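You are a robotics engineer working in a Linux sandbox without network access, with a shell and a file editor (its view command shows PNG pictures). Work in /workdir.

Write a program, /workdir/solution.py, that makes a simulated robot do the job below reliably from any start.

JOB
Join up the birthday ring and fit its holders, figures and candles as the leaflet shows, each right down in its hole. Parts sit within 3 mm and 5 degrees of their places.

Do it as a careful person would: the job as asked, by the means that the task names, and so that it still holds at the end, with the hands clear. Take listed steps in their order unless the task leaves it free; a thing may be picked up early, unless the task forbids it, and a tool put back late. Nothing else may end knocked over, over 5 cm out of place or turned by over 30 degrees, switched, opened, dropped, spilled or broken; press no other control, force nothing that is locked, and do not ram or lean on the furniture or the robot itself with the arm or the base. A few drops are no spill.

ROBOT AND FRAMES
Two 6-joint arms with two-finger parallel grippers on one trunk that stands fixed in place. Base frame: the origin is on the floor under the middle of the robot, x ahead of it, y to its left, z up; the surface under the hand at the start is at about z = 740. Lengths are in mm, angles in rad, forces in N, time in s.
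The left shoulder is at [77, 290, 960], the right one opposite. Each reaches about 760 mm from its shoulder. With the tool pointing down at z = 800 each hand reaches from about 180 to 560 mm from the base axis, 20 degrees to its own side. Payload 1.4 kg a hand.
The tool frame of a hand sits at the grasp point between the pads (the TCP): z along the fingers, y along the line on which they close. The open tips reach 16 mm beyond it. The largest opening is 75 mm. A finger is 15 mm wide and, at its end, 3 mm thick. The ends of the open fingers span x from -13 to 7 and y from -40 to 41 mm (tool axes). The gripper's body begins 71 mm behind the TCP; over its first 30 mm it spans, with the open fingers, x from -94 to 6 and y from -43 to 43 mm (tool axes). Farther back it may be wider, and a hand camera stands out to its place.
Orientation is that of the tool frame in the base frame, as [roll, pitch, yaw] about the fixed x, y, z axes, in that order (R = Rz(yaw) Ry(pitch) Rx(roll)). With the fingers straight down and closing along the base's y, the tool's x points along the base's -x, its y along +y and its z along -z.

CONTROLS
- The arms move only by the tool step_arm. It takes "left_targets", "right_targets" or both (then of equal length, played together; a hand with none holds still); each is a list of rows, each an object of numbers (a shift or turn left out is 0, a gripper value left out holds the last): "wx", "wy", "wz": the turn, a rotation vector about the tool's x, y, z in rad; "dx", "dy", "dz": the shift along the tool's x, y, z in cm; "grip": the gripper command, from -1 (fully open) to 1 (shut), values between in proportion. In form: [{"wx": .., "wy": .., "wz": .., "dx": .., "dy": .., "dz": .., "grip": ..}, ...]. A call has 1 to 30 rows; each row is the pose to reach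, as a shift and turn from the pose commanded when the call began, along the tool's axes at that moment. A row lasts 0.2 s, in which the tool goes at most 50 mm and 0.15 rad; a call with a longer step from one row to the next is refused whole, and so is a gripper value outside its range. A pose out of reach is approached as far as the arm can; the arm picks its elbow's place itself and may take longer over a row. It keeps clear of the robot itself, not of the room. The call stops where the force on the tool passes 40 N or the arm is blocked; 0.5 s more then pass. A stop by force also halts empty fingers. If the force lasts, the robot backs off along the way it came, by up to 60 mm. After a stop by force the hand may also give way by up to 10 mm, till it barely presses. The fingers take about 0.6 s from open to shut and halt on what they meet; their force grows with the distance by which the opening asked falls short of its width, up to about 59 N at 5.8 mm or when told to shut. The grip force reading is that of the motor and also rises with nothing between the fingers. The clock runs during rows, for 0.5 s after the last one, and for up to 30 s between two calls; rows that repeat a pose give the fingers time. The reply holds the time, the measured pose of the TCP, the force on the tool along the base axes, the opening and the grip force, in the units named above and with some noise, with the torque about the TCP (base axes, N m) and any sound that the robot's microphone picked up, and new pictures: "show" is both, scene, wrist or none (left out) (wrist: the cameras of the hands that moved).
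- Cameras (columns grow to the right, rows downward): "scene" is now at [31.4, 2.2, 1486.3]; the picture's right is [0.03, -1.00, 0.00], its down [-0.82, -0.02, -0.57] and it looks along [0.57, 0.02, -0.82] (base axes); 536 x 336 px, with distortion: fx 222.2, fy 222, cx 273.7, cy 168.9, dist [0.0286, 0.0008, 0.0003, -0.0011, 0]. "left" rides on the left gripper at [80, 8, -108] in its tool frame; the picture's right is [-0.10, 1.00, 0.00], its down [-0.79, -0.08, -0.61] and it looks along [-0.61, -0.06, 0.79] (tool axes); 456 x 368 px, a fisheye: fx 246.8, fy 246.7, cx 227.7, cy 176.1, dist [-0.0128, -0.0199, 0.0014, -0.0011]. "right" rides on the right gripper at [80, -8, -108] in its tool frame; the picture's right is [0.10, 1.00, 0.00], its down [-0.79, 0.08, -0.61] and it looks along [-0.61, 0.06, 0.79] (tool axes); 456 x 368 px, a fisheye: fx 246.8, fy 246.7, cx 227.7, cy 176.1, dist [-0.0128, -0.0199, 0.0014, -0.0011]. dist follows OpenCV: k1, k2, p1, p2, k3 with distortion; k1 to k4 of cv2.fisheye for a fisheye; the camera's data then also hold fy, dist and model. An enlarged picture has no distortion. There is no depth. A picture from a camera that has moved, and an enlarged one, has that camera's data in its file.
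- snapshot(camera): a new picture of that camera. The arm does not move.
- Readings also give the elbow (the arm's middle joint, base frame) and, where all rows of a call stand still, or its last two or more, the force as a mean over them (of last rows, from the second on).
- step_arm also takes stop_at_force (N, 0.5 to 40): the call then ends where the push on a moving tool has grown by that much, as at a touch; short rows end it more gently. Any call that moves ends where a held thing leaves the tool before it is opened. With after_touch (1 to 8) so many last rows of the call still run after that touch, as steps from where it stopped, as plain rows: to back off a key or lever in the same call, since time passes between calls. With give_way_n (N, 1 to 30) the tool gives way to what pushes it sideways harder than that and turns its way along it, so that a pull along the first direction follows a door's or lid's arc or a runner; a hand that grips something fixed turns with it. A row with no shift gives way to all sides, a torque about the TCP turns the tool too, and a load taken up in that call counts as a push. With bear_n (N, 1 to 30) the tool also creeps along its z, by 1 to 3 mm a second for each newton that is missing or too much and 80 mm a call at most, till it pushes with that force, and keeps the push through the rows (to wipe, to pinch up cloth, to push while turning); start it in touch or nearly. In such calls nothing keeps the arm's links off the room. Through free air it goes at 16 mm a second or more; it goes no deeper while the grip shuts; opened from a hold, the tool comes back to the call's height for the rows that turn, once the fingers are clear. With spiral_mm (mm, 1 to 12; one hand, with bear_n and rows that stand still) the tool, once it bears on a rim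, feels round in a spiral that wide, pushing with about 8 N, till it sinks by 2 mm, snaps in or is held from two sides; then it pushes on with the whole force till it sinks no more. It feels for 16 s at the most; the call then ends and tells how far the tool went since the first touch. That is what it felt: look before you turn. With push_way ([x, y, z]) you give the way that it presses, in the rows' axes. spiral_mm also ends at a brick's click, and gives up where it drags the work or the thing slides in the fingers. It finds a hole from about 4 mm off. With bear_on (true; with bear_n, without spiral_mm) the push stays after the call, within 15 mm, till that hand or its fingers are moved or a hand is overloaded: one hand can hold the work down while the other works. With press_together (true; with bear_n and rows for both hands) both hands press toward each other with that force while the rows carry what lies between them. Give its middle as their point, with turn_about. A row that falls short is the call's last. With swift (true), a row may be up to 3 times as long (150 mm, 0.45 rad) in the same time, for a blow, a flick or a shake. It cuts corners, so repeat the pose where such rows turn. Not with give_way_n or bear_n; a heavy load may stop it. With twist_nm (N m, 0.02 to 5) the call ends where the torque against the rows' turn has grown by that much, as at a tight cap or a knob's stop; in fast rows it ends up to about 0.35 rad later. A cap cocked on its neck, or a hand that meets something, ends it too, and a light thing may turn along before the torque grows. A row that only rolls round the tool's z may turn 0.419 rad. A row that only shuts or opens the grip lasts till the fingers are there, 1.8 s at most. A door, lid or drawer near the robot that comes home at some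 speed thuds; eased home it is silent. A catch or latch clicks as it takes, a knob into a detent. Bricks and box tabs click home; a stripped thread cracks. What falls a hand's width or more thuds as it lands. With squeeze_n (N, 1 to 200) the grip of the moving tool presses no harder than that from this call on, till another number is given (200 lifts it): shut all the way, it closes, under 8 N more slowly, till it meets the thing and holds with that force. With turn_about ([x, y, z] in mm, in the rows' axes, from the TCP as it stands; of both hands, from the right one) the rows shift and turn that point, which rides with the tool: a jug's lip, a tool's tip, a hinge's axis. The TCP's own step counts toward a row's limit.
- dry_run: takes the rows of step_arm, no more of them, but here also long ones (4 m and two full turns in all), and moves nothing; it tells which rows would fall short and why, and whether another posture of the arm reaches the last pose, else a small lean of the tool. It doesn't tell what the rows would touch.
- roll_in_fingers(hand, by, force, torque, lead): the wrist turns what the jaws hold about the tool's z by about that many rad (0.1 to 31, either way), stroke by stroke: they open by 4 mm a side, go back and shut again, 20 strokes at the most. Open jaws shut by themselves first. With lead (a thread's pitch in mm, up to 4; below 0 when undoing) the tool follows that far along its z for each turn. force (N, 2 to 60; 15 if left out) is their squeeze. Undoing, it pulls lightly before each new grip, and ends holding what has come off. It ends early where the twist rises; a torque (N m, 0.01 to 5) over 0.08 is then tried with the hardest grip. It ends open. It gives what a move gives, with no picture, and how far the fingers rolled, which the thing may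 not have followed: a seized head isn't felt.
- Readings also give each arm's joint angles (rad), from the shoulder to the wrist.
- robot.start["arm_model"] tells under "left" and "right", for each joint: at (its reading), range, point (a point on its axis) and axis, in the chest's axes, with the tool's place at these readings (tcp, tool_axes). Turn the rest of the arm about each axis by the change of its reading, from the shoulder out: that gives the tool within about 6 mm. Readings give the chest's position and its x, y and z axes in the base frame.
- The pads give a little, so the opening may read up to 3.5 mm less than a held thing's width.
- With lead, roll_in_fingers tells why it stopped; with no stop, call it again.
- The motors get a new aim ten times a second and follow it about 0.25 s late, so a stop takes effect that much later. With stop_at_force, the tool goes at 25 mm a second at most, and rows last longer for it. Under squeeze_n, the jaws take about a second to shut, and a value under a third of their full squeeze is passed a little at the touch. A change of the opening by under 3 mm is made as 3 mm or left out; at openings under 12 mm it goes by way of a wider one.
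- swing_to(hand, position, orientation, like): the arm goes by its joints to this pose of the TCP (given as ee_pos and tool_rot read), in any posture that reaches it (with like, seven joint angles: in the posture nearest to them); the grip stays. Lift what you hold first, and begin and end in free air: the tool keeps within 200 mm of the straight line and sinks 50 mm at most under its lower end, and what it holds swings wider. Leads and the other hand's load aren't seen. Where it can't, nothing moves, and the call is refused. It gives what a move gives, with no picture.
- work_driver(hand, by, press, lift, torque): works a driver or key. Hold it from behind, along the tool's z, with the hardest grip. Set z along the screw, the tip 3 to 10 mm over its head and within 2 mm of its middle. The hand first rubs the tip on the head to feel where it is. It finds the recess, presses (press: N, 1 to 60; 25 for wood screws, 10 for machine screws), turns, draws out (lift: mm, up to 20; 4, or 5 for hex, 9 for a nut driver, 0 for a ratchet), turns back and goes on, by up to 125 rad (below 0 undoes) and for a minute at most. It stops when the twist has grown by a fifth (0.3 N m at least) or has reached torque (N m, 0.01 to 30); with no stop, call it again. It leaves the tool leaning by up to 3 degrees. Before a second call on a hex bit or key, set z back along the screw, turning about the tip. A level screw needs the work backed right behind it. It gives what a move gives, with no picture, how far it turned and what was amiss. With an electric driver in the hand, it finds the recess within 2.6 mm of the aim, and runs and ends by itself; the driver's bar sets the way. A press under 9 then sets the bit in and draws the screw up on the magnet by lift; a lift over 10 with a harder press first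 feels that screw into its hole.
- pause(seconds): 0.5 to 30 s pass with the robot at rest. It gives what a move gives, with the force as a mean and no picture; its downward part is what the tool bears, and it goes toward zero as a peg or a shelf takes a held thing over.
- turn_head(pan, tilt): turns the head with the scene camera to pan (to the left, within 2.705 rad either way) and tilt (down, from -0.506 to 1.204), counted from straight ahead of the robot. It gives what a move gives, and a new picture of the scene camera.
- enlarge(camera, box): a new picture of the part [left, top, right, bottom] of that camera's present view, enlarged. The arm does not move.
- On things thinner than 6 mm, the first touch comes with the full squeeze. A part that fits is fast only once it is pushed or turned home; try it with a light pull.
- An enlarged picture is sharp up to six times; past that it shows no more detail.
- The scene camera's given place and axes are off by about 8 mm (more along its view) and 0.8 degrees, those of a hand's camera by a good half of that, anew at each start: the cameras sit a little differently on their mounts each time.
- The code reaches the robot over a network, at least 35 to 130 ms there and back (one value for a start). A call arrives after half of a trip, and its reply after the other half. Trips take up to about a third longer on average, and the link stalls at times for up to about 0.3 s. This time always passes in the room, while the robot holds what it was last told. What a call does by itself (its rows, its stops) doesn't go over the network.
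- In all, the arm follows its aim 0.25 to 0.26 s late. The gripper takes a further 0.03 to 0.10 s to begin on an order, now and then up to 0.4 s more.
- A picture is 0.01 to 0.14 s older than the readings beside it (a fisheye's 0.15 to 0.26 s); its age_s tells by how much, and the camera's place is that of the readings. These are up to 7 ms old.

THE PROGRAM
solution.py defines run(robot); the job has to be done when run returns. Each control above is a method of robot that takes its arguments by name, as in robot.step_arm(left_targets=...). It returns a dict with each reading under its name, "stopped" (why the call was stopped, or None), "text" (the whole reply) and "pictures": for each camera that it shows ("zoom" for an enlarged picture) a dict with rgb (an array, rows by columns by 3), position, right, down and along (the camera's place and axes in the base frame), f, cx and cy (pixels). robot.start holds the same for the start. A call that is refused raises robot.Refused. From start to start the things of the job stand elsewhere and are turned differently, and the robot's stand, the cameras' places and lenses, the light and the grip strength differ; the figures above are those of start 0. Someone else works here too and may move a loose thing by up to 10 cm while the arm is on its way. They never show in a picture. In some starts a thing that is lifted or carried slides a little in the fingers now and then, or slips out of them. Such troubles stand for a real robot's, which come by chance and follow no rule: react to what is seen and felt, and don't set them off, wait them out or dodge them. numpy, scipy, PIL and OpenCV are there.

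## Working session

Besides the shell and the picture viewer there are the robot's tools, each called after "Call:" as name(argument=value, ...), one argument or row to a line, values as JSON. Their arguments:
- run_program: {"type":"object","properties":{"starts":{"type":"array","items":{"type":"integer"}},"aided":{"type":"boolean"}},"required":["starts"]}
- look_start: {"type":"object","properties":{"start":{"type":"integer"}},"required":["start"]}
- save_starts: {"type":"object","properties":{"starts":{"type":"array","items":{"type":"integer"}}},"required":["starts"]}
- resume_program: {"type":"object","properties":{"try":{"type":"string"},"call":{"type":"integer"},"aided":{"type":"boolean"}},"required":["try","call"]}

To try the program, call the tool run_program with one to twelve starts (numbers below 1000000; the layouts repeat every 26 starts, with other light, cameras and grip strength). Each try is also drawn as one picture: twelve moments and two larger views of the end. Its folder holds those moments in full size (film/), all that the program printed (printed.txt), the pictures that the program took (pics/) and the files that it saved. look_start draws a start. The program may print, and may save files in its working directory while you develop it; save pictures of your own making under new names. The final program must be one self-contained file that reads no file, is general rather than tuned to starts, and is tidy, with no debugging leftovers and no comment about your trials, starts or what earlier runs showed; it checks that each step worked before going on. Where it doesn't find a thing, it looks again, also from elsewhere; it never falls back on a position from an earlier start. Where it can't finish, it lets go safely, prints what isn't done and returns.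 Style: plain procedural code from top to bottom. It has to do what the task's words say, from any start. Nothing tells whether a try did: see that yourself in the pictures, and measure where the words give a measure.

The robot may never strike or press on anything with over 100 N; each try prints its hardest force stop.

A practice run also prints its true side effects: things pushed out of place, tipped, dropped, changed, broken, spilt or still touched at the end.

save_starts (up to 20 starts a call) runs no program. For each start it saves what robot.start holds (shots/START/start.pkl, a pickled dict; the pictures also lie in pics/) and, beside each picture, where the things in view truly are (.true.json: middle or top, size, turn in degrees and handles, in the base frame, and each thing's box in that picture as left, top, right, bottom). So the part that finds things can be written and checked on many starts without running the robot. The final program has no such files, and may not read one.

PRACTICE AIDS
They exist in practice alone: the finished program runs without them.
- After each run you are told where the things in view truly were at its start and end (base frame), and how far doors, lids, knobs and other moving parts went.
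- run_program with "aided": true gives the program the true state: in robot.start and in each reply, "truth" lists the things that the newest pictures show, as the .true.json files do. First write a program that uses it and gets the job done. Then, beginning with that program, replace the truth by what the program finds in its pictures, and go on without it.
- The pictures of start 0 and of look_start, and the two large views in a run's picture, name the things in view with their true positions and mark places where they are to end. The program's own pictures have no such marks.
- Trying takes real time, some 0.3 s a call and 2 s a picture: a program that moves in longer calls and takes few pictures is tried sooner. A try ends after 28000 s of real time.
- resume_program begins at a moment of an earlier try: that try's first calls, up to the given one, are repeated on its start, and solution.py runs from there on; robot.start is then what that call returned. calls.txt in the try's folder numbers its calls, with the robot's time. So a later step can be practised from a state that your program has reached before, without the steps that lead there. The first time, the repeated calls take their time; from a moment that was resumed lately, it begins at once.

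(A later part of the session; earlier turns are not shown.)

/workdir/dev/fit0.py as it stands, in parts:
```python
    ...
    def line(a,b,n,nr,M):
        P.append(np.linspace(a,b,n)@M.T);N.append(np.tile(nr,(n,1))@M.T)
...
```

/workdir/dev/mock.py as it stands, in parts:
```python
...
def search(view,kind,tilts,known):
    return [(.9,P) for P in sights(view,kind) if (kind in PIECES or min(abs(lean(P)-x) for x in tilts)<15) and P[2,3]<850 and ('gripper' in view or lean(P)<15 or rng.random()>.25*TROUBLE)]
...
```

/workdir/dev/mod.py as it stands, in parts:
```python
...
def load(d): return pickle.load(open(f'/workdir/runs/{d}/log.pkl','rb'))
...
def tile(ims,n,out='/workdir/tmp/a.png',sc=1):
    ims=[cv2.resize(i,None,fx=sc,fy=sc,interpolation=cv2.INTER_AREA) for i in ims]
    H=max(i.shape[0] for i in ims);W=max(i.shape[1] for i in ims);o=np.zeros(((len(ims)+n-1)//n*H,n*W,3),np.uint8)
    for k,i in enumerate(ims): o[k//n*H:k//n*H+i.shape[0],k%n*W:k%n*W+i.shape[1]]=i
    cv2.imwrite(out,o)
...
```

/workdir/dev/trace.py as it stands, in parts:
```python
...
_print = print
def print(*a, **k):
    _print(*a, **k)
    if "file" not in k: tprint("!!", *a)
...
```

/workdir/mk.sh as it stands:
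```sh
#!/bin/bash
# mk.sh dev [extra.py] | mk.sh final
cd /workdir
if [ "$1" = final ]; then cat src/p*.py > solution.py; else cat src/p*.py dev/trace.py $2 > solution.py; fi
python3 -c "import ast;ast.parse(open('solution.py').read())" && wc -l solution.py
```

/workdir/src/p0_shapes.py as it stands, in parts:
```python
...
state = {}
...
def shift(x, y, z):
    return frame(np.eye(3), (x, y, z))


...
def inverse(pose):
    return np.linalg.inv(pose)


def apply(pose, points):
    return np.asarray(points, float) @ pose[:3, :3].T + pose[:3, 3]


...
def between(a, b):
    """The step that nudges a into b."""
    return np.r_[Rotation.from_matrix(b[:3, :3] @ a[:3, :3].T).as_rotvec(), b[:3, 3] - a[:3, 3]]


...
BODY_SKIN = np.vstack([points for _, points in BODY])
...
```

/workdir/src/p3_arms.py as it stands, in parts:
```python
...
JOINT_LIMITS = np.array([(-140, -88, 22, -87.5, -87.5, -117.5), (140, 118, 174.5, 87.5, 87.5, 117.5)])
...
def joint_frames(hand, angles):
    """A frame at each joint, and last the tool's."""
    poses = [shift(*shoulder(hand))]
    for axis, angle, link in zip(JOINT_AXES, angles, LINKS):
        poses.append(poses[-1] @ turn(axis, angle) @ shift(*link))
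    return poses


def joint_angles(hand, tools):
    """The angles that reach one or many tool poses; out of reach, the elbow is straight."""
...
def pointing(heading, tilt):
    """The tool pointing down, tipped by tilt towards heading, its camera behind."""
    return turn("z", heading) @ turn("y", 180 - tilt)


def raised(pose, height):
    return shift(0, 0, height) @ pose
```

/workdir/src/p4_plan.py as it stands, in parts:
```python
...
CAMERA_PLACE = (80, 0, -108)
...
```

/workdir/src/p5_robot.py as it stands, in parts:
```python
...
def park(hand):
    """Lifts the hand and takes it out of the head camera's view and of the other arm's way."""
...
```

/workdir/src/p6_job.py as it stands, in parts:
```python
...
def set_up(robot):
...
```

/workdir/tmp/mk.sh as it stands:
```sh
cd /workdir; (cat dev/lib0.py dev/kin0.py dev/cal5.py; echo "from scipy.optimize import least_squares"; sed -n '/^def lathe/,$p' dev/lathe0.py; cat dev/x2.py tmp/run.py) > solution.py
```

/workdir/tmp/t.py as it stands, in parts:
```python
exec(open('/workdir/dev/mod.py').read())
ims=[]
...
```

```bash
cd /workdir && ls runs | tail -12 && cat tmp/ins.sh && grep -n "PLACE\|placed\|!!" runs/017_start11/trace.txt | cut -c1-150 | head -80
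```

```text
012_start1
013_start1
013_start5
014_start1
015_start3
015_start5
016_start14
016_start5
017_start11
017_start14
017_start5
017_start9
#!/bin/bash
# ins.sh RUN from to : compact insertion trace
sed -n "$2,$3p" /workdir/runs/$1/trace.txt | python3 -c "
import sys,re
o=''
for l in sys.stdin:
    l=re.sub(r'\s+',' ',l).replace('[ ','[').replace(' ]',']')
    if ' ease ' in l: m=re.search(r'ease (\[.*?\]) err (\[.*?\]) F \[.*, (.*?)\]',l);o+=f'\n mv{m[1]} err{m[2]} F{m[3]}'
    elif ' see ' in l: m=re.search(r'(#\d+) see (\w+) f=\d+ found (\S+) d (\[.*?\])',l);o+=f' {m[1]}{m[2][:3]}{m[3][1:]}'+(m[4] if '$4' else '')
    elif 'offset' in l: m=re.search(r'(\[.*?\]) (tilt \S+)',l);o+=f' => {m[1]} {m[2]}'
    else: o+='\n'+l[:110]
print(o)"
43:  80.9 PLACE #36 blue [419. 212. 748.] tilt 5 [real 215 cpu 37]
52: 103.4   placed; done: True off [0. 0.] lean 0.0
64: 127.3 PLACE #58 orange [385. 500. 748.] tilt 25 [real 385 cpu 41]
73: 151.0   placed; done: False off [255.86   0.  ] lean 0.0
83: 174.1 PLACE #79 orange [419. 213. 748.] tilt 0 [real 523 cpu 43]
115: 212.6   placed; done: True off [0.79 0.  ] lean 0.0
123: 228.1 PLACE #114 pink [418. 213. 748.] tilt 5 [real 712 cpu 46]
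158: 258.6   placed; done: True off [1.33 0.  ] lean 0.0
166: 276.1 PLACE #153 holder [475. 282. 756.] tilt 4 [real 875 cpu 50]
194: 307.0   placed; done: True off [0.17 0.37] lean 0.5
204: 325.8 PLACE #179 holder [506. 228. 756.] tilt 10 [real 1024 cpu 55]
240: 362.4   placed; done: True off [0.98 0.6 ] lean 0.2
250: 381.1 PLACE #209 holder [359. 281. 756.] tilt 9 [real 1225 cpu 61]
274: 407.3   placed; done: True off [0.64 0.69] lean 0.7
282: 422.2 PLACE #231 holder [450. 128. 756.] tilt 10 [real 1359 cpu 66]
302: 446.6   placed; done: True off [0.09 0.61] lean 0.9
312: 466.7 PLACE #253 holder [328. 226. 756.] tilt 25 [real 1492 cpu 72]
336: 495.0   placed; done: True off [0.67 1.21] lean 0.4
344: 511.1 PLACE #275 holder [386. 127. 756.] tilt 29 [real 1669 cpu 78]
372: 544.0   placed; done: True off [0.62 0.05] lean 0.4
382: 562.8 PLACE #302 toadstool [495. 167. 757.] tilt 25 [real 1886 cpu 85]
414: 599.8   placed; done: True off [2.6  0.94] lean 0.8
424: 621.3 PLACE #331 fir [418. 303. 757.] tilt 39 [real 2089 cpu 94]
468: 675.2   placed; done: True off [2.85 2.01] lean 0.4
480: 702.3 PLACE #368 pear [335. 167. 757.] tilt 15 [real 2403 cpu 108]
570: 783.4 !! Taking stock again: the pear did not go into its place
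572: 793.3 PLACE #430 pear [340. 166. 757.] tilt 17 [real 2753 cpu 128]
574: 804.9 !! Taking stock again: the left arm was stopped: stopped in row 17 (left hand): the held thing left the tool; the commanded pose is now the
585: 856.2 PLACE #458 pear [315.  45. 761.] tilt 27 [real 2888 cpu 148]
592: 876.5   placed; done: False off [124.15   4.57] lean 77.4
644: 935.2 PLACE #489 pear [340. 166. 757.] tilt 50 [real 3066 cpu 159]
653: 950.1 !! Taking stock again: the pear does not show in the fingers
655: 961.3 PLACE #511 pear [340. 166. 757.] tilt 50 [real 3142 cpu 170]
673: 993.7 !! Taking stock again: the pear does not show in the fingers
675:1005.1 PLACE #537 pear [340. 166. 757.] tilt 58 [real 3263 cpu 185]
680:1023.6 !! Taking stock again: the pear does not show in the fingers
682:1035.4 PLACE #557 pear [343.  29. 748.] tilt 58 [real 3342 cpu 195]
690:1068.6   placed; done: False off [131.04  -7.43] lean 6.6
700:1100.1 PLACE #580 pear [340. 166. 757.] tilt 9 [real 3532 cpu 199]
734:1130.7 !! Taking stock again: the pear did not go into its place
736:1142.2 PLACE #615 pear [340. 166. 757.] tilt 8 [real 3665 cpu 211]
770:1187.3 !! Taking stock again: the pear did not go into its place
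772:1199.4 PLACE #651 pear [340. 166. 757.] tilt 9 [real 3821 cpu 222]
800:1239.3   placed; done: True off [ 2.11 -1.26] lean 0.4
814:1266.5 PLACE #682 candle [476. 279. 769.] tilt 23 [real 4023 cpu 227]
849:1298.3   placed; done: True off [ 0.15 -1.64] lean 0.7
857:1315.5 PLACE #706 candle [505. 226. 770.] tilt 29 [real 4200 cpu 233]
887:1343.5   placed; done: True off [ 0.06 -1.75] lean 0.6
902:1372.6 PLACE #735 candle [358. 280. 770.] tilt 34 [real 4392 cpu 239]
942:1406.1   placed; done: True off [ 0.04 -1.37] lean 0.4
952:1438.1 PLACE #767 candle [447. 126. 770.] tilt 34 [real 4579 cpu 244]
978:1458.6 !! Taking stock again: the candle can't be brought there as it is held
980:1468.0 PLACE #794 candle [387. 126. 769.] tilt 26 [real 4699 cpu 254]
1015:1508.8   placed; done: True off [ 0.22 -1.37] lean 0.5
1029:1536.2 PLACE #825 candle [448. 126. 769.] tilt 34 [real 4912 cpu 259]
1059:1564.3   placed; done: True off [ 0.12 -0.64] lean 1.5
1069:1585.0 PLACE #849 candle [330. 227. 770.] tilt 35 [real 5122 cpu 264]
1075:1593.2 !! Taking stock again: the candle can't be brought there as it is held
1077:1602.9 PLACE #868 candle [343.  29. 748.] tilt 27 [real 5188 cpu 271]
1085:1634.1   placed; done: False off [106.07 -21.59] lean 0.7
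1098:1672.6 !! Taking stock again: the fingers did not close well on the candle
1109:1713.1 PLACE #920 candle [329. 226. 769.] tilt 4 [real 5451 cpu 284]
1134:1736.4   placed; done: True off [ 0.16 -2.09] lean 0.4
1141:1749.5 !! Taking stock again: there is no way to move the candle
1143:1768.7 !! Taking stock again: there is no way to move the candle
1145:1784.0 !! Taking stock again: there is no way to move the candle
1156:1829.9 PLACE #992 candle [448. 127. 769.] tilt 8 [real 5815 cpu 333]
1191:1858.3   placed; done: True off [ 0.19 -1.44] lean 0.5
1192:1858.3 !! Taking stock again: there is no way to move the candle
1194:1872.5 !! Taking stock again: there is no way to move the candle
1196:1884.0 !! Taking stock again: there is no way to move the candle
1198:1895.8 !! Taking stock again: there is no way to move the candle
1200:1907.7 !! Taking stock again: there is no way to move the candle
1202:1918.5 !! Taking stock again: there is no way to move the candle
1203:1918.5 !! Not done: candle
```

```bash
cd /workdir && cat dev/mock.py; cat tmp/mk2.sh
```

```text
# mock.py TROUBLE layout... : logic-level simulator (no pictures; vision = truth + noise). Traces in tmp/mock/N/
import glob,pickle,sys,os,copy,time
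SRC=''.join(open(f).read() for f in sorted(glob.glob('/workdir/src/p*.py')))
MOCK=r'''
rng=np.random.default_rng(SEED);EV=[]
W=pickle.load(open(f'/workdir/tmp/mos/{LAYOUT}.world','rb'))
TT=[dict(kind=t['kind'],pose=t['pose'].copy()) for t in W['things']]
def ev(*a): EV.append(' '.join(map(str,a)));tprint('EVENT',*a)
def rnd(a,p): return nudge(np.eye(4),rng.normal(size=6)*np.r_[np.radians([a]*3),[p]*3])
def about(P,c,D): return shift(*c)@D@shift(*-c)@P
for t in TT:
    k=t['kind'];t['pose']=nudge(t['pose'],np.zeros(6))
    if k in PIECES and lean(t['pose'])<3: t['pose']=laid_flat(k,t['pose'])
    elif k in PROFILES:
        if lean(t['pose'])<10: t['pose']=shift(*t['pose'][:3,3])
        t['pose']=raised(t['pose'],LEVELS[abs(LEVELS-lowest(k,t['pose'])).argmin()]-lowest(k,t['pose']))
def wground(P):
    l=apply(inverse(W['board']),P);return np.where((abs(l[...,:2])<W['board size']/2).all(-1),BOARD_Z,TABLE_Z)
def tseats(k): return seats(k,TT)
def drop(t,far,tilts=None):
    k=t['kind'];c=middle(k,t['pose'])
    for i in range(300):
        p=c[:2]+rng.normal(size=2)*(far+i*.3);tl=RESTING_TILTS.get(k,[0]);tl=rng.choice(tl if tilts is None else tilts)
        P=resting_pose(k,(*p,0),tl,rng.uniform(0,360) if far else bearing(t['pose'][:3,0 if k in PIECES else 2]));s=apply(P,SHAPES[k]['skin']);P=raised(P,(wground(s)-s[:,2]).max())
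        if thing_gap(apply(P,SHAPES[k]['skin']),[o for o in TT if o is not t]).min()>0 and 220<p[0]<600 and -300<p[1]<680: break
    t['pose']=P
class Robot:
    class Refused(Exception): pass
    def __init__(s):
        s.t=0;s.a={};s.held=None;s.moved=False
        for h in SIDES:
            P=shift(310,130*SIDES[h],1000)@pointing(0,0)
            G=frame(Rotation.from_matrix([[-.1*SIDES[h],-.79,-.61],[1,-.08*SIDES[h],-.06*SIDES[h]],[0,-.61,.79]]).as_matrix(),(80,8*SIDES[h],-108))
            s.a[h]=dict(cmd=P,read=P,w=75.1,fit=USUAL_FIT+FIT_SPREAD*rng.normal(size=13)*.5,given=G,mount=G@rnd(.3,3));s.go(h,P)
        s.head=frame(Rotation.from_matrix([[.3,-.8,.53],[-.96,-.25,.16],[0,-.55,-.83]]).as_matrix(),(26,22,1490));s.headtrue=s.head@rnd(.1,3)
        s.start=s.reply()
    def reply(s,stopped=None,**k):
        r=dict(t=s.t,stopped=stopped,text='',**k)
        for h,a in s.a.items(): r.update({h+'_ee_pos':a['read'][:3,3].tolist(),h+'_tool_rot':Rotation.from_matrix(a['read'][:3,:3]).as_euler('xyz').tolist(),h+'_width':a['w'],h+'_contact_force':0})
        return r
    def go(s,h,P):
        a=s.a[h];q=np.clip(joint_angles(h,P),*JOINT_LIMITS)+np.array([0,.25,.2,0,0,0])+rng.normal(size=6)*.07
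        a['read']=joint_frames(h,q)[-1];a['true']=shift(*1.5*np.sin(q[:3]/25))@fitted_tool(h,q,a['fit'])
        if s.held and s.held[0]==h:
            _,t,G=s.held;k=t['kind'];P=a['true']@G;d=np.zeros(3);sk=apply(P,SHAPES[k]['skin']);d[2]=max(0,(wground(sk)-sk[:,2]).max())
            for S in tseats(k) if k!='blue' else []:
                b,up=offset_from0(k,P,S);dep=PEG_LENGTH.get(k,20)
                if b<12 and up<dep:
                    t['in']=t.get('in') or b<CAPTURE.get(k,1.1)
                    d[2]=max(d[2],(0 if t['in'] else dep)-up)
                    if t['in'] and k in PROFILES and b>.7: d[:2]=(S[:2,3]-P[:2,3])*(1-.7/b)
                    break
            else: t['in']=False
            a['true']=shift(*d)@a['true'];a['read']=shift(*d)@a['read'];t['pose']=a['true']@G
    def check(s,h):
        a=s.a[h];t=s.held[1] if s.held and s.held[0]==h else None;O=[o for o in TT if o is not t]
        pts=apply(a['true'],np.vstack([finger_skin(a['w']),BODY_SKIN]))
        if pts[:,2].min()>900 and t is None: return
        g=min((pts[:,2]-wground(pts)).min(),thing_gap(pts,O).min())
        if g<-2.5: ev('HIT gripper %.1f'%g,min(O,key=lambda o:thing_gap(pts,[o]).min())['kind'],a['true'][:3,3].round())
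        if t is not None:
            g=thing_gap(skin_of(t),O).min()
            if g<-3.5: ev('HIT held %.1f'%g,t['kind'],t['pose'][:3,3].round())
        o=s.a['left' if h=='right' else 'right']
        if np.linalg.norm(o['true'][:3,3]-a['true'][:3,3])<170: ev('HANDS near')
    def grip(s,h,g):
        a=s.a[h];w=(1-g)*37.5
        if w>a['w']:
            a['w']=w
            if s.held and s.held[0]==h:
                t=s.held[1];k=t['kind'];s.held=None
                if t.get('in'):
                    S=min(tseats(k),key=lambda S:offset_from0(k,t['pose'],S)[0]);t['pose']=about(S,middle(k,S),shift(*rng.normal(size=2)*.3,0));t['in']=False
                else:
                    sk=skin_of(t);up=(sk[:,2]-wground(sk)).min();tl=min(RESTING_TILTS.get(k,[0]),key=lambda x:abs(x-lean(t['pose'])))
                    if up>4 or abs(tl-lean(t['pose']))>12: ev('BAD RELEASE',k,'%.1f'%up,int(lean(t['pose'])));drop(t,15)
                    else: drop(t,0,[tl])
            return
        for t in TT:
            if t['kind'] in RACKS or w>5: continue
            ys=np.arange(-a['w']/2,a['w']/2,.25);G=np.array([[(x,y,z) for y in ys] for x in (-6,-3,0,3,6) for z in (15.5,13,10,6,2)])
            ins=(distance(t['kind'],t['pose'],apply(a['true'],G))<0).any(0)
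            if ins.any():
                lo,hi=ys[ins].min(),ys[ins].max();a['w']=hi-lo-.7;s.held=(h,t,rnd(.2,.2)@shift(0,-(lo+hi)/2,0)@inverse(a['true'])@t['pose']);t['in']=True;return
        a['w']=w
    def step_arm(s,left_targets=None,right_targets=None,squeeze_n=None):
        h='left' if left_targets else 'right';rows=left_targets or right_targets;a=s.a[h];C=last=a['cmd'];chk=C;assert len(rows)<=30
        Ps=[C@nudge(np.eye(4),np.array([r.get(k,0) for k in('wx','wy','wz','dx','dy','dz')])*(1,1,1,10,10,10)) for r in rows]
        for P,Q in zip([C]+Ps,Ps):
            d=between(P,Q)
            if np.linalg.norm(d[:3])>.15 or np.linalg.norm(d[3:])>50: ev('REFUSED',d.round(2));raise s.Refused('step too long')
        for r,P in zip(rows,Ps):
            s.t+=.2;a['cmd']=P;far=np.linalg.norm(P[:3,3]-chk[:3,3])>8
            if 'grip' in r: s.grip(h,r['grip']);s.t+=1;continue
            s.go(h,P)
            if far or r is rows[-1]: s.check(h);chk=P
            if far and s.held and s.held[0]==h and not s.held[1].get('in') and rng.random()<TROUBLE*.012:
                t=s.held[1]
                if rng.random()<.4:
                    s.held=None;a['w']=.3;drop(t,20);ev('slip',t['kind'],t['pose'][:3,3].round(),int(lean(t['pose'])));a['cmd']=a['read'];return s.reply('the thing left the tool')
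                s.held=(h,t,shift(0,0,2)@about(s.held[2],np.array([0,0,10.]),turn('y',rng.normal()*5)));ev('slide',t['kind'])
            if far and not s.held and rng.random()<TROUBLE*.002:
                t=rng.choice([t for t in TT if t['kind'] not in RACKS+('blue',) and not is_seated(t,TT)] or [None]) if False else None
                L=[t for t in TT if t['kind'] not in (*RACKS,'blue') and not is_seated(t,TT) and np.linalg.norm(middle(t['kind'],t['pose'])-a['true'][:3,3])>150]
                if L: t=L[rng.integers(len(L))];drop(t,45,[0]);ev('moved',t['kind'])
        s.t+=.6;return s.reply()
    def swing_to(s,hand,position,orientation):
        s.a[hand]['cmd']=P=frame(Rotation.from_euler('xyz',orientation).as_matrix(),position);s.go(hand,P);return s.reply()
    def pic(s,h,f=246.8,c=(227.7,176.1)):
        P=s.a[h]['read']@s.a[h]['given'];return dict(rgb=np.zeros((456,456,3),np.uint8),f=f,cx=c[0],cy=c[1],right=P[:3,0],down=P[:3,1],along=P[:3,2],position=P[:3,3])
    def snapshot(s,camera): p=s.pic(camera);p['rgb']=p['rgb'][:368];return dict(pictures={camera:p})
    def enlarge(s,camera,box):
        b=(np.reshape(box,(2,2))-(227.7,176.1))/246.8;e=np.tan(np.clip(b,-1.3,1.3));f=456/(e[1]-e[0]).max()
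        return dict(pictures=dict(zoom=s.pic(camera,f,228-f*e.mean(0))))
CAPTURE=dict(holder=2.2,candle=1.6,orange=1.4,pink=1.6)
offset_from0=offset_from;R=Robot();state['reply']=R.start
def enlarged(camera,low,high):
    p=call('enlarge',camera=camera,box=np.r_[low,high].astype(int).tolist())['pictures']['zoom']
    return dict(image=p['rgb'],f=p['f'],centre=np.array([p['cx'],p['cy']]),pose=frame(np.transpose([p['right'],p['down'],p['along']]),p['position']),true=R.a[camera]['true']@R.a[camera]['mount'],bias=rng.normal(size=3))
def head_view(): R.t+=3;return dict(image=np.zeros((1007,1802,3),np.uint8),f=1000.,centre=np.array([1008.,331]),pose=R.head,true=R.headtrue)
def sights(view,kind):
    for t in of_kind(kind,TT):
        P=view['pose']@inverse(view['true'])@t['pose'];c=middle(kind,P);n=.25/pixels_per_mm(view,c)+.15
        if in_picture(view,project(view,apply(P,SHAPES[kind]['skin']))).mean()>(.15 if kind in PIECES else .5): yield about(P,c,rnd(n if kind in PIECES else 1.5*n,n))
def measure(view,kind,prior,cov,others=(),reach=10.):
    for P in sights(view,kind):
        if kind in PROFILES: P=spun(P,prior[:3,1])
        c=middle(kind,prior);d=middle(kind,P)-c;b=between(prior,P);ray=unit(c-view['pose'][:3,3])
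        if np.linalg.norm(np.cross(d,ray))<reach+2 and abs(d@ray)<15+.8*np.sqrt(ray@cov[3:,3:]@ray) and np.linalg.norm(b[:3])<(.15 if kind in PIECES else .45):
            I=np.diag(1/np.r_[np.radians([.2]*3),[.25]*3]**2)
            if kind in PROFILES: I[:3,:3]-=np.outer(P[:3,2],P[:3,2])*I[0,0]*.999
            return nudge(prior,b),I,.9
    return prior,np.zeros((6,6)),.3
def search(view,kind,tilts,known):
    return [(.9,P) for P in sights(view,kind) if (kind in PIECES or min(abs(lean(P)-x) for x in tilts)<15) and P[2,3]<850 and ('gripper' in view or lean(P)<15 or rng.random()>.25*TROUBLE)]
def quality(view,mask,kind,pose,found,others): return found
def tint_mask(view,kind): return None
def find_board(view): state.update({k:W[k] for k in('board','board size','leaflet')});return True
def head_correction(view,pieces): return shift(3,-2,0)@R.headtrue@inverse(R.head)
def fit_mount(hand,view): state[hand]['mount']=R.a[hand]['mount']@rnd(.05,.4);state[hand]['mount found']=.9;aim_view(hand,view)
'''
TRACE=open('/workdir/dev/trace.py').read().replace('def _dump(): pickle','def _dump(): 0 and pickle').replace('cv2.imencode(','0 and cv2.imencode(')
for L in sys.argv[2:]:
    d=f'/workdir/tmp/mock/{L}';os.makedirs(d,exist_ok=True);os.chdir(d);t0=time.time()
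    g=dict(LAYOUT=int(L)%26,SEED=int(L),TROUBLE=float(sys.argv[1]),pickle=pickle)
    exec(compile(SRC,'src','exec'),g);g['cv2'].setNumThreads(1);exec(compile(MOCK,'mock','exec'),g);exec(compile(TRACE,'trace','exec'),g)
    out=[];g['_print']=lambda *a,**k: print(*a,**k) if 'file' in k else out.append(' '.join(map(str,a)))
    g['run'](g['R'])
    TT=g['TT'];ok=sum(g['is_seated'](t,TT) for t in TT if t['kind'] not in g['RACKS'])
    import collections
    print(L,'OK' if ok==18 else f'FAIL {ok}','%.0fs'%(time.time()-t0),'|',' / '.join(out).replace('Taking stock again: ','')[:900],'|',dict(collections.Counter(' '.join(e.split()[:2]) for e in g['EV'])),flush=True)
#!/bin/bash
# mk2.sh TROUBLE seeds... : two processes
export OMP_NUM_THREADS=1 OPENBLAS_NUM_THREADS=1; cd /workdir; T=$1; shift
echo "$@" | tr ' ' '\n' | xargs -P2 -n1 timeout 300 python3 dev/mock.py $T 2>&1 | cut -c1-${W:-520}
```

```bash
cd /workdir && tmp/ins.sh 017_start11 382 470; tmp/ins.sh 017_start11 480 530; nproc; free -g
```

```text
 562.8 PLACE #302 toadstool [495. 167. 757.] tilt 25 [real 1886 cpu 85] 
 569.0 travel to [492. 168. 831.] err [-1. -0.6 -0.3]  #305blu.85 #305toa.94 => [0.3 -0.6 28.4] tilt 1.6
 mv[-0.8 1.7 -14.3] err[0.9 0.6 0.9] F0.7 #307blu.81 #307toa.89 => [-0.7 -0.6 14.3] tilt 0.1
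 mv[-0.5 0.5 -0.2] err[-0.1 0.3 -0.5] F0.0 #309blu.79 #309toa.87 => [-1. 1.3 13.5] tilt 0.2
 mv[-0.6 -1.1 0.7] err[-0.3 0.4 0.1] F0.0 #311blu.78 #311toa.89 => [-1.8 0.6 14.7] tilt 0.1
 mv[0.3 -0.9 -0.4] err[0.5 0.4 1.6] F-1.5 #313blu.79 #313toa.90 => [-0.6 0.1 15.6] tilt 0.0
 mv[-0.5 -0.2 -10.4] err[0.7 -0.1 0.5] F1.3 #315blu.81 #315toa.87 => [-0.6 0.6 5.3] tilt 0.3
 mv[-0.8 -1.5 -6.7] err[1.2 0.3 2.3] F-0.4 #317blu.85 #317toa.91 => [-0.5 0.7 1.] tilt 0.2
 mv[0.1 -1. 38.9] err[-0.6 0.7 -0.3] F0.2 #321blu.75 #321toa.98
 599.8 placed; done: True off [2.6 0.94] lean 0.8 
 599.8 PICK #321 fir left [457. -131. 749.] tilt 35 cost 2.5 [real 2037 cpu 93] 
 608.3 travel to [455. -131. 840.] err [0.4 -0. 0.2]  #325fir.85
 mv[-3.3 5.6 -39.1] err[-0.4 0.2 -0.2] F1.0 #327fir.93
 mv[-1.7 0.5 -0.2] err[-0.4 -0.3 -0.] F0.4 #329fir.89
 mv[-2.3 -0. 22.7] err[-0.6 1.1 -1.5] F0.0
 621.3 picked 28.6 
 621.3 PLACE #331 fir [418. 303. 757.] tilt 39 [real 2089 cpu 94] 
 628.9 travel to [413. 302. 831.] err [-0.1 -0.1 0.2]  #334ora.85 #334fir.82 => [6.3 0.1 27.6] tilt 4.9
 mv[-2.7 -0.6 -12.7] err[0.5 0. 0.7] F0.1 #336ora.87 #336fir.81 => [0. 0.2 15.1] tilt 0.1
 mv[-0.5 -0.4 -9.8] err[10.7 -0.5 9.] F2.1 #338ora.85 #338fir.89 => [2.4 -0.3 15.5] tilt 14.2
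 mv[-14.4 0.5 -2.3] err[0.8 0.2 0.7] F0.4 #340ora.84 #340fir.77 => [-7.9 -0.8 13.3] tilt 9.5
 mv[-0.5 0.7 -0.1] err[-0.4 0. 0.2] F1.5 #342ora.75 #342fir.79 => [-5.9 0. 11.8] tilt 1.3
 mv[4. -1.1 2.] err[-0.1 -1.2 -0.4] F0.3 #344ora.79 #344fir.79 => [-0.1 -1.4 13.7] tilt 1.7
 mv[-2. 1.3 0.1] err[-1. 1. -0.8] F-3.6 #346ora.70 #346fir.79 => [-1.8 -0.8 13.7] tilt 0.7
 mv[0.2 0.5 -0.1] err[0.1 -0.4 0.4] F-0.2 #348ora.72 #348fir.81 => [-4.8 0.1 12.9] tilt 1.0
 mv[3.2 -0.9 0.7] err[0.5 0.6 0.9] F-0.1 #350ora.78 #350fir.79 => [-1.3 -0.2 14.6] tilt 4.5
 mv[-3.3 0.2 -10.6] err[-1.4 0.3 -2.4] F1.3 #352ora.93 #352fir.78 => [-8.1 -0.4 -0.1] tilt 1.8
 mv[0.1 -0. 48.5] err[-0.2 -0.6 1.4] F0.7 #356ora.71 #356fir.84
 675.2 placed; done: True off [2.85 2.01] lean 0.4 
 675.2 PICK #356 pear left [459. 17. 748.] tilt 15 cost 0.4 [real 2346 cpu 107] 
 686.1 travel to [458. 19. 842.] err [1.2 0.7 -0.6] 

 702.3 PLACE #368 pear [335. 167. 757.] tilt 15 [real 2403 cpu 108] 
 708.3 travel to [335. 168. 818.] err [-0.6 1.3 -0.7]  #371pin.91 #371pea.89 => [-3.4 -0.6 25.2] tilt 2.5
 mv[1.4 2.2 -11.4] err[0.4 -0.6 1.1] F-0.3 #373pin.94 #373pea.83 => [-1.4 0.1 14.7] tilt 0.2
 mv[-0.8 0.1 -1.] err[0. 0. -1.] F-1.6 #375pin.92 #375pea.82 => [-1.5 0.6 13.6] tilt 0.1
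 mv[-0.3 -0.5 0.5] err[-0.4 -1.1 0.2] F0.1 #377pin.93 #377pea.82 => [-2.2 -0.5 13.9] tilt 0.3
 mv[0.7 0.7 0.3] err[0.1 -0.7 0.3] F0.2 #379pin.91 #379pea.80 => [-1.8 -1. 14.6] tilt 0.1
 mv[-0.2 1.1 -0.4] err[-0.1 0.1 -1.2] F-1.2 #381pin.91 #381pea.82 => [-2.5 0.2 12.9] tilt 0.3
 mv[0.4 0.1 1.] err[-0.1 -0.1 -0.3] F0.2 #383pin.92 #383pea.86 => [-2. 0.3 13.5] tilt 0.0
 mv[0. -0. 0.5] err[0.6 0.7 0.2] F0.0 #385pin.95 #385pea.86 => [-1.3 1.1 14.2] tilt 0.3
 mv[-0.8 -0.6 -9.5] err[0.9 -0.3 6.6] F6.3 #387pin.92 #387pea.80 => [-0.8 1. 11.8] tilt 0.3
 mv[-0.8 -0.5 2.3] err[-0.7 0. -0.3] F-0.1 #389pin.93 #389pea.84 => [-2.8 0.1 13.6] tilt 0.6
 mv[0.9 0.4 0.6] err[-0.7 -0.5 0.] F-0.1 #391pin.91 #391pea.85 => [-2.3 0.1 14.4] tilt 0.2
 mv[0.4 0.1 -0.3] err[0.3 0.7 -0.2] F0.6 #393pin.93 #393pea.80 => [-1.9 0.4 14.] tilt 0.3
 mv[0.1 -0.1 0.2] err[0.8 -0.5 0.5] F0.0 #395pin.94
2
               total        used        free      shared  buff/cache   available
Mem:               3           0           3           0           0           3
Swap:              0           0           0
```

```bash
cd /workdir && grep -n "PICK\|PLACE\|placed\|!!" runs/017_start5/trace.txt | cut -c1-170 | sed -n 28,52p; sed -n 1,5p runs/017_start5/calls.txt; grep -n "stuck\|short" runs/017_start5/calls.txt | head; cat dev/ed.py; cat dev/mod.py | head -40
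```

```text
371: 553.1 PLACE #294 toadstool [462. 214. 757.] tilt 20 [real 1794 cpu 100]
391: 576.6   placed; done: True off [1.98 0.9 ] lean 0.1
392: 576.6 PICK #307 fir left [ 442. -192.  741.] tilt 43 cost 4.2  [real 1889 cpu 101]
405: 606.8 PLACE #321 fir [327. 294. 757.] tilt 45 [real 1949 cpu 103]
435: 645.2 !! Taking stock again: the fir can't be brought there as it is held
437: 657.7 PLACE #352 fir [374.  34. 769.] tilt -22 [real 2353 cpu 123]
444: 693.0   placed; done: False off [266.4   20.52] lean 99.8
445: 693.0 PICK #362 fir left [376.  31. 778.] tilt 54 cost 8.9  [real 2455 cpu 124]
457: 713.2 !! Taking stock again: the fingers did not close well on the fir
458: 713.2 !! Taking stock again: row 1 steps farther than a row can; nothing moved
459: 713.2 !! Taking stock again: row 1 steps farther than a row can; nothing moved
460: 713.2 !! Taking stock again: row 1 steps farther than a row can; nothing moved
461: 713.2 !! Taking stock again: row 1 steps farther than a row can; nothing moved
462: 713.2 !! Taking stock again: row 1 steps farther than a row can; nothing moved
463: 713.2 !! Taking stock again: row 1 steps farther than a row can; nothing moved
464: 713.2 !! Taking stock again: row 1 steps farther than a row can; nothing moved
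465: 713.2 !! Taking stock again: row 1 steps farther than a row can; nothing moved
466: 713.2 !! Taking stock again: row 1 steps farther than a row can; nothing moved
467: 713.2 !! While withdrawing: row 1 steps farther than a row can; nothing moved
468: 713.2 !! While withdrawing: row 1 steps farther than a row can; nothing moved
469: 713.2 !! While withdrawing: row 1 steps farther than a row can; nothing moved
470: 713.2 !! Not done: fir, pear, candle
1 0.1 s snapshot
2 0.3 s snapshot
3 4.8 s step_arm
4 5.6 s swing_to
5 8.9 s step_arm
def sub(p,*pairs):
    p='/workdir/'+(p if '/' in p else 'src/'+p);s=open(p).read()
    for a,b in zip(pairs[::2],pairs[1::2]):
        assert s.count(a)==1,(s.count(a),a)
        s=s.replace(a,b)
    open(p,'w').write(s)
def func(p,name,new):
    """replace a top-level function"""
    import re
    p='/workdir/'+(p if '/' in p else 'src/'+p);s=open(p).read()
    m=re.search(r'^def '+name+r'\(.*?(?=\n\n\n|\Z)',s,re.S|re.M);assert m,name
    s=s[:m.start()]+new.strip('\n')+('\n' if m.end()==len(s) else '')+s[m.end():]
    open(p,'w').write(s.replace('\n\n\n\n\n\n','\n\n\n'))
import glob,pickle,time,sys
exec(''.join(open(f).read() for f in sorted(glob.glob('/workdir/src/p*.py'))))
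state.update({"failed tools":[],"held":None})
np.set_printoptions(precision=2,suppress=True,linewidth=170)
def load(d): return pickle.load(open(f'/workdir/runs/{d}/log.pkl','rb'))
def asview(p):
    R=np.array([p['right'],p['down'],p['along']]).T
    return dict(image=cv2.GaussianBlur(p['rgb'].astype(np.float32),(0,0),0.7),f=p['f'],centre=np.array([p['cx'],p['cy']]),pose=frame(Rotation.from_matrix(R).as_matrix(),p['position']))
def drawv(view,things,sc=1,others=None,col=(0,255,255)):
    im=cv2.resize(np.clip(view['image'],0,255).astype(np.uint8)[...,::-1],None,fx=sc,fy=sc,interpolation=cv2.INTER_CUBIC)
    for t in things:
        P=outline(view,t['kind'],t['pose'],[o for o in (others if others is not None else things) if o is not t],4/sc)[0]
        for u in project(view,apply(t['pose'],P)): cv2.circle(im,tuple(((u+.5)*sc*16-8).astype(int)),10,col,-1,cv2.LINE_AA,4)
    return im
def tile(ims,n,out='/workdir/tmp/a.png',sc=1):
    ims=[cv2.resize(i,None,fx=sc,fy=sc,interpolation=cv2.INTER_AREA) for i in ims]
    H=max(i.shape[0] for i in ims);W=max(i.shape[1] for i in ims);o=np.zeros(((len(ims)+n-1)//n*H,n*W,3),np.uint8)
    for k,i in enumerate(ims): o[k//n*H:k//n*H+i.shape[0],k%n*W:k%n*W+i.shape[1]]=i
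    cv2.imwrite(out,o)
def survey_log(st):
    return load([d for d in sorted(glob.glob(f'/workdir/runs/00[567]_start{st}'))][-1].split('/')[-1])
def truth_things(L):
    T=[r['truth'] for t,r in L if r.get('truth')]
    T=T[0] if isinstance(T[0],list) else T[0]['things'];o=[]
    for t in T:
        k=t['name'].split();k=k[0] if k[0] not in('candle','birthday') else 'holder' if k[0]=='candle' else 'candle'
        if k in PIECES:
            P=turn('z',t['yaw']+90);P=shift(*(np.array(t['centre'])-apply(P,(70.7,0,10))))@P
        else: P=shift(*t['centre'][:2],t['foot_top_z'][0])
        o.append(dict(kind=k,pose=P,tilt=t['tilt'],centre=np.array(t['centre'])))
    return o
def mos(st):
    m,T=pickle.load(open(f'/workdir/tmp/mos/{st}.pkl','rb'));m['image']=m['image'].astype(np.float32);return m,T
```

```bash
cd /workdir && cat > dev/x_dry.py <<'EOF'

def rows_to(hand, poses):
    steps = [between(np.eye(4), inverse(state[hand]["command"]) @ pose) * (1, 1, 1, 0.1, 0.1, 0.1) for pose in poses]
    return [dict(zip(("wx", "wy", "wz", "dx", "dy", "dz"), step.tolist())) for step in steps]
def run(robot):
    set_up(robot)
    park("right")
    hand = "left"
    res = []
    bad = joint_frames(hand, np.array((-63, 41, 91, 58, -48, -52.)))[-1]
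    r = robot.dry_run(left_targets=rows_to(hand, [raised(bad, 120), raised(bad, 60), bad, raised(bad, -50)]))
    _print({k: v for k, v in r.items() if k != "pictures"})
    r = robot.dry_run(left_targets=rows_to(hand, [shift(400, 100, 850) @ pointing(0, 0)]))
    _print({k: v for k, v in r.items() if k != "pictures"})
    rng = np.random.default_rng(int(state["reply"]["left_ee_pos"][0] * 10))
    n = 0
    while n < 350:
        T = shift(rng.uniform(250, 480), rng.uniform(-200, 250), rng.uniform(760, 860)) @ pointing(rng.uniform(-130, 90), rng.uniform(-50, 68))
        q = joint_angles(hand, T); q2 = joint_angles(hand, raised(T, 60))
        if (np.minimum(q - JOINT_LIMITS[0], JOINT_LIMITS[1] - q).min() < 4) or q[2] < 32 or (np.minimum(q2 - JOINT_LIMITS[0], JOINT_LIMITS[1] - q2).min() < 4): continue
        wrist = joint_frames(hand, q)[4][:3, 3]
        if np.hypot(wrist[0], wrist[1]) > 260 and rng.random() < 0.85: continue
        q0 = joint_angles(hand, state[hand]["command"])
        path = [joint_frames(hand, a)[-1] for a in np.linspace(q0, q2, 5)[1:]] + [T]
        try: r = robot.dry_run(left_targets=rows_to(hand, path))
        except robot.Refused as e: r = {"text": "REFUSED " + str(e)}
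        res.append((T, q, r["text"])); n += 1
    pickle.dump(res, open("dry.pkl", "wb"))
    _print(state["reply"]["text"])
EOF
./mk.sh dev dev/x_dry.py
```

```text
1926 solution.py
```

Call:
run_program(
  starts=[5],
)

```text
start 5: the program ran to its end; ended at 58 s after 356 calls; force stops 0; side effects: none; picture: runs/018_start5/film.png
truly, at the start (base frame, mm): blue ring piece middle [430.0, 205.0, 758.0], turned -90.0 degrees; orange ring piece middle [504.0, 549.0, 758.0], turned 14.0 degrees; pink ring piece middle [270.0, 541.0, 758.0], turned 68.0 degrees; candle holder middle [335.0, 15.0, 760.0], turned -90.0 degrees; birthday candle middle [485.0, 40.0, 792.0], turned -90.0 degrees; candle holder middle [335.0, -60.0, 760.0], turned -90.0 degrees; birthday candle middle [485.0, 0.0, 792.0], turned -90.0 degrees; candle holder middle [335.0, -135.0, 760.0], turned -90.0 degrees; birthday candle middle [485.0, -40.0, 792.0], turned -90.0 degrees; candle holder middle [267.0, 15.0, 760.0], turned -90.0 degrees; birthday candle middle [485.0, -80.0, 792.0], turned -90.0 degrees; candle holder middle [267.0, -60.0, 760.0], turned -90.0 degrees; birthday candle middle [485.0, -120.0, 792.0], turned -90.0 degrees; candle holder middle [267.0, -135.0, 760.0], turned -90.0 degrees; birthday candle middle [485.0, -160.0, 792.0], turned -90.0 degrees; toadstool figure middle [410.0, -60.0, 777.0], turned -90.0 degrees
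truly, at the end (base frame, mm): blue ring piece middle [430.0, 205.0, 758.0], turned -90.0 degrees; orange ring piece middle [504.0, 549.0, 758.0], turned 14.0 degrees; pink ring piece middle [270.0, 541.0, 758.0], turned 68.0 degrees; candle holder middle [335.0, 15.0, 760.0], turned -90.0 degrees; birthday candle middle [485.0, 40.0, 792.0], turned -90.0 degrees; candle holder middle [335.0, -60.0, 760.0], turned -90.0 degrees; birthday candle middle [485.0, 0.0, 792.0], turned -90.0 degrees; candle holder middle [335.0, -135.0, 760.0], turned -90.0 degrees; birthday candle middle [485.0, -40.0, 792.0], turned -90.0 degrees; candle holder middle [267.0, 15.0, 760.0], turned -90.0 degrees; birthday candle middle [485.0, -80.0, 792.0], turned -90.0 degrees; candle holder middle [267.0, -60.0, 760.0], turned -90.0 degrees; birthday candle middle [485.0, -120.0, 792.0], turned -90.0 degrees; candle holder middle [267.0, -135.0, 760.0], turned -90.0 degrees; birthday candle middle [485.0, -160.0, 792.0], turned -90.0 degrees; toadstool figure middle [410.0, -60.0, 777.0], turned -90.0 degrees
{'stopped': None, 'text': "left hand would fall short: row 4 (row 4: the arm would meet the robot's body; short by 43.0 mm and 0.0 rad; no clear posture reaches the last pose from here; it does with the tool turned by [-0.14, 0.227, 0.017] rad about the base axes)", 'left hand would fall short': "row 4 (row 4: the arm would meet the robot's body; short by 43.0 mm and 0.0 rad; no clear posture reaches the last pose from here; it does with the tool turned by [-0.14, 0.227, 0.017] rad about the base axes)"}
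{'stopped': None, 'text': 'every row is in reach', 'every row is in reach': ''}
t: 4.4
left_ee_pos: [298.9, 148.2, 968.7]
left_tool_rot: [-3.14, -0.004, -3.142]
left_contact_force: [0.7, -0.2, 0.0]
left_ft_torque: [0.0, 0.01, 0.01]
left_width: 75.0
left_grasp_force: 0.0
left_joint angles: [0.49, 0.19, 0.0, 1.663, 1.292, 1.567, 0.492]
left_elbow: [121.0, 267.2, 1219.0]
right_ee_pos: [246.0, -468.0, 1037.8]
right_tool_rot: [-3.135, 0.171, 2.407]
right_contact_force: [0.2, -0.4, -0.6]
right_ft_torque: [-0.01, 0.0, -0.01]
right_width: 75.0
right_grasp_force: 0.0
right_joint angles: [-0.73, -0.047, 0.0, 1.623, 1.395, 1.578, 0.005]
right_elbow: [65.9, -304.9, 1224.1]
chest position: [0.1, -0.0, 959.9]
chest axes: [[1.0, 0.0, 0.0], [0.0, 1.0, 0.0], [0.0, 0.0, 1.0]]
head pan, tilt: [0.405, 1.131]
```

```bash
cd /workdir && cat > tmp/dry.py <<'EOF'
exec(open('/workdir/dev/mod.py').read())
import re,collections
R=pickle.load(open('/workdir/runs/018_start5/dry.pkl','rb'))
print(collections.Counter(re.sub(r'[-\d.]+','#',t)[:110] for T,q,t in R))
rows=[]
for T,q,t in R:
    F=joint_frames('left',q);bad='row 5' in t
    m=re.search(r'row 5: .*?short by ([\d.]+)',t)
    pts=np.vstack([np.linspace(F[2][:3,3],F[3][:3,3],8),np.linspace(F[3][:3,3],F[4][:3,3],3),apply(T,BODY_SKIN)])
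    rows.append((bad,float(m[1]) if m else 0,F[3][:3,3],F[4][:3,3],apply(T,CAMERA_PLACE),q,t))
import matplotlib;matplotlib.use('Agg');import matplotlib.pyplot as plt
fig,ax=plt.subplots(2,3,figsize=(15,9))
for j in range(3):
    P=np.array([r[2+j] for r in rows]);c=['r' if r[0] and 'body' in r[6] else 'b' if r[0] else 'y' if 'short' in r[6] else 'g' for r in rows]
    ax[0,j].scatter(P[:,0],P[:,1],c=c,s=10);ax[1,j].scatter(np.hypot(P[:,0],P[:,1]),P[:,2],c=c,s=10);ax[0,j].set_title(['j4','wrist','camera'][j]);ax[0,j].grid()
plt.tight_layout();plt.savefig('/workdir/tmp/a.png',dpi=80)
EOF
python3 tmp/dry.py
```

```text
Counter({'every row is in reach': 279, "left hand would fall short: row # (row #: the arm would meet the robot's body; short by # mm and # rad; no cle": 49, "left hand would fall short: row #, # (row #: the arm would meet the robot's body; short by # mm and # rad; no ": 17, "left hand would fall short: row #, # (row #: the arm would meet the robot's body; short by # mm and # rad; ano": 3, "left hand would fall short: row # (row #: the arm would meet the robot's body; short by # mm and # rad; anothe": 1, "left hand would fall short: row #, #, # (row #: the arm would meet the robot's body; short by # mm and # rad; ": 1})Traceback (most recent call last):
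  File "/workdir/tmp/dry.py", line 11, in <module>
    import matplotlib;matplotlib.use('Agg');import matplotlib.pyplot as plt
    ^^^^^^^^^^^^^^^^^
ModuleNotFoundError: No module named 'matplotlib'
```

```bash
cd /workdir && python3 - <<'EOF'
s=open('tmp/dry.py').read()
s=s[:s.index('import matplotlib')]+'''
ims=[]
for k in range(2):
  for j in range(3):
    im=np.full((420,420,3),255,np.uint8)
    for g in range(0,420,50): cv2.line(im,(g,0),(g,420),(220,220,220));cv2.line(im,(0,g),(420,g),(220,220,220))
    for r in rows:
        P=r[2+j];c=(0,0,255) if r[0] else (0,160,0)
        u=(P[0],300-P[1]) if k==0 else (P[0],1150-P[2])
        cv2.circle(im,(int(u[0]),int(u[1])),2,c,-1)
    cv2.putText(im,['j4','wrist','camera'][j]+[' x,300-y',' x,1150-z'][k],(5,15),0,.5,(0,0,0));ims.append(im)
tile(ims,3)
'''
open('tmp/dry.py','w').write(s)
EOF
python3 tmp/dry.py >/dev/null
```

```text
(no output)
```

View /workdir/tmp/a.png

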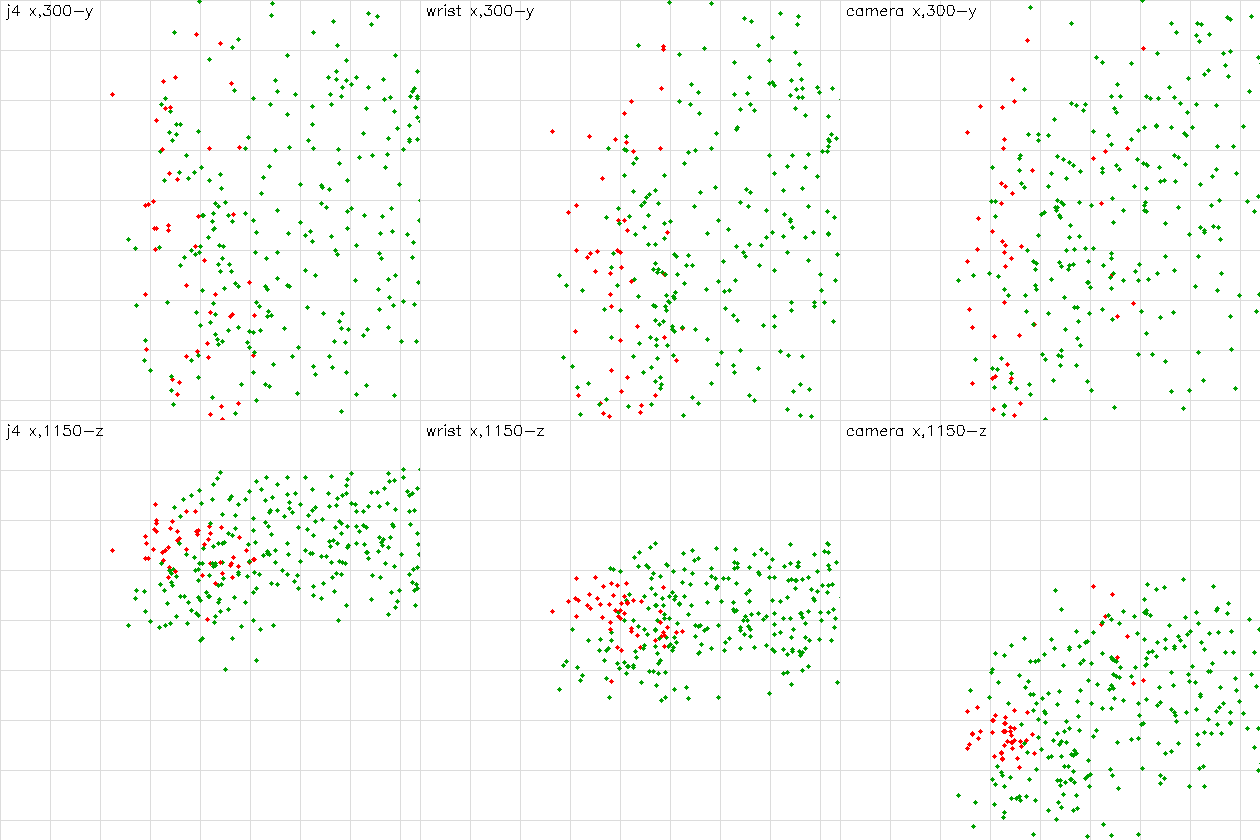

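```bash
cd /workdir && cat > tmp/dry2.py <<'EOF'
exec(open('/workdir/dev/mod.py').read())
import re,collections
R=pickle.load(open('/workdir/runs/018_start5/dry.pkl','rb'))
print(collections.Counter(re.search(r'short: (row [\d, ]+)',t)[1] if 'short' in t else 'ok' for T,q,t in R))
ims=[]
Q=np.array([q for T,q,t in R]);bad=np.array(['short' in t and '5' in re.search(r'short: (row [\d, ]+)',t)[1] for T,q,t in R]);other=np.array(['short' in t for T,q,t in R])
for a,b in ((3,4),(3,5),(4,5),(1,2),(0,1),(0,3)):
    im=np.full((400,400,3),255,np.uint8)
    for g in range(0,400,50): cv2.line(im,(g,0),(g,420),(220,220,220));cv2.line(im,(0,g),(420,g),(220,220,220))
    for q,x,o in zip(Q,bad,other): cv2.circle(im,(int(200+q[a]*50/30),int(200-q[b]*50/30)),2,(0,0,255) if x else (255,0,0) if o else (0,160,0),-1)
    cv2.putText(im,f'q{a+1} vs q{b+1} (30deg grid)',(5,15),0,.5,(0,0,0));ims.append(im)
tile(ims,3)
EOF
python3 tmp/dry2.py
```

```text
Counter({'ok': 279, 'row 5 ': 50, 'row 4, 5 ': 20, 'row 3, 4, 5 ': 1})
```

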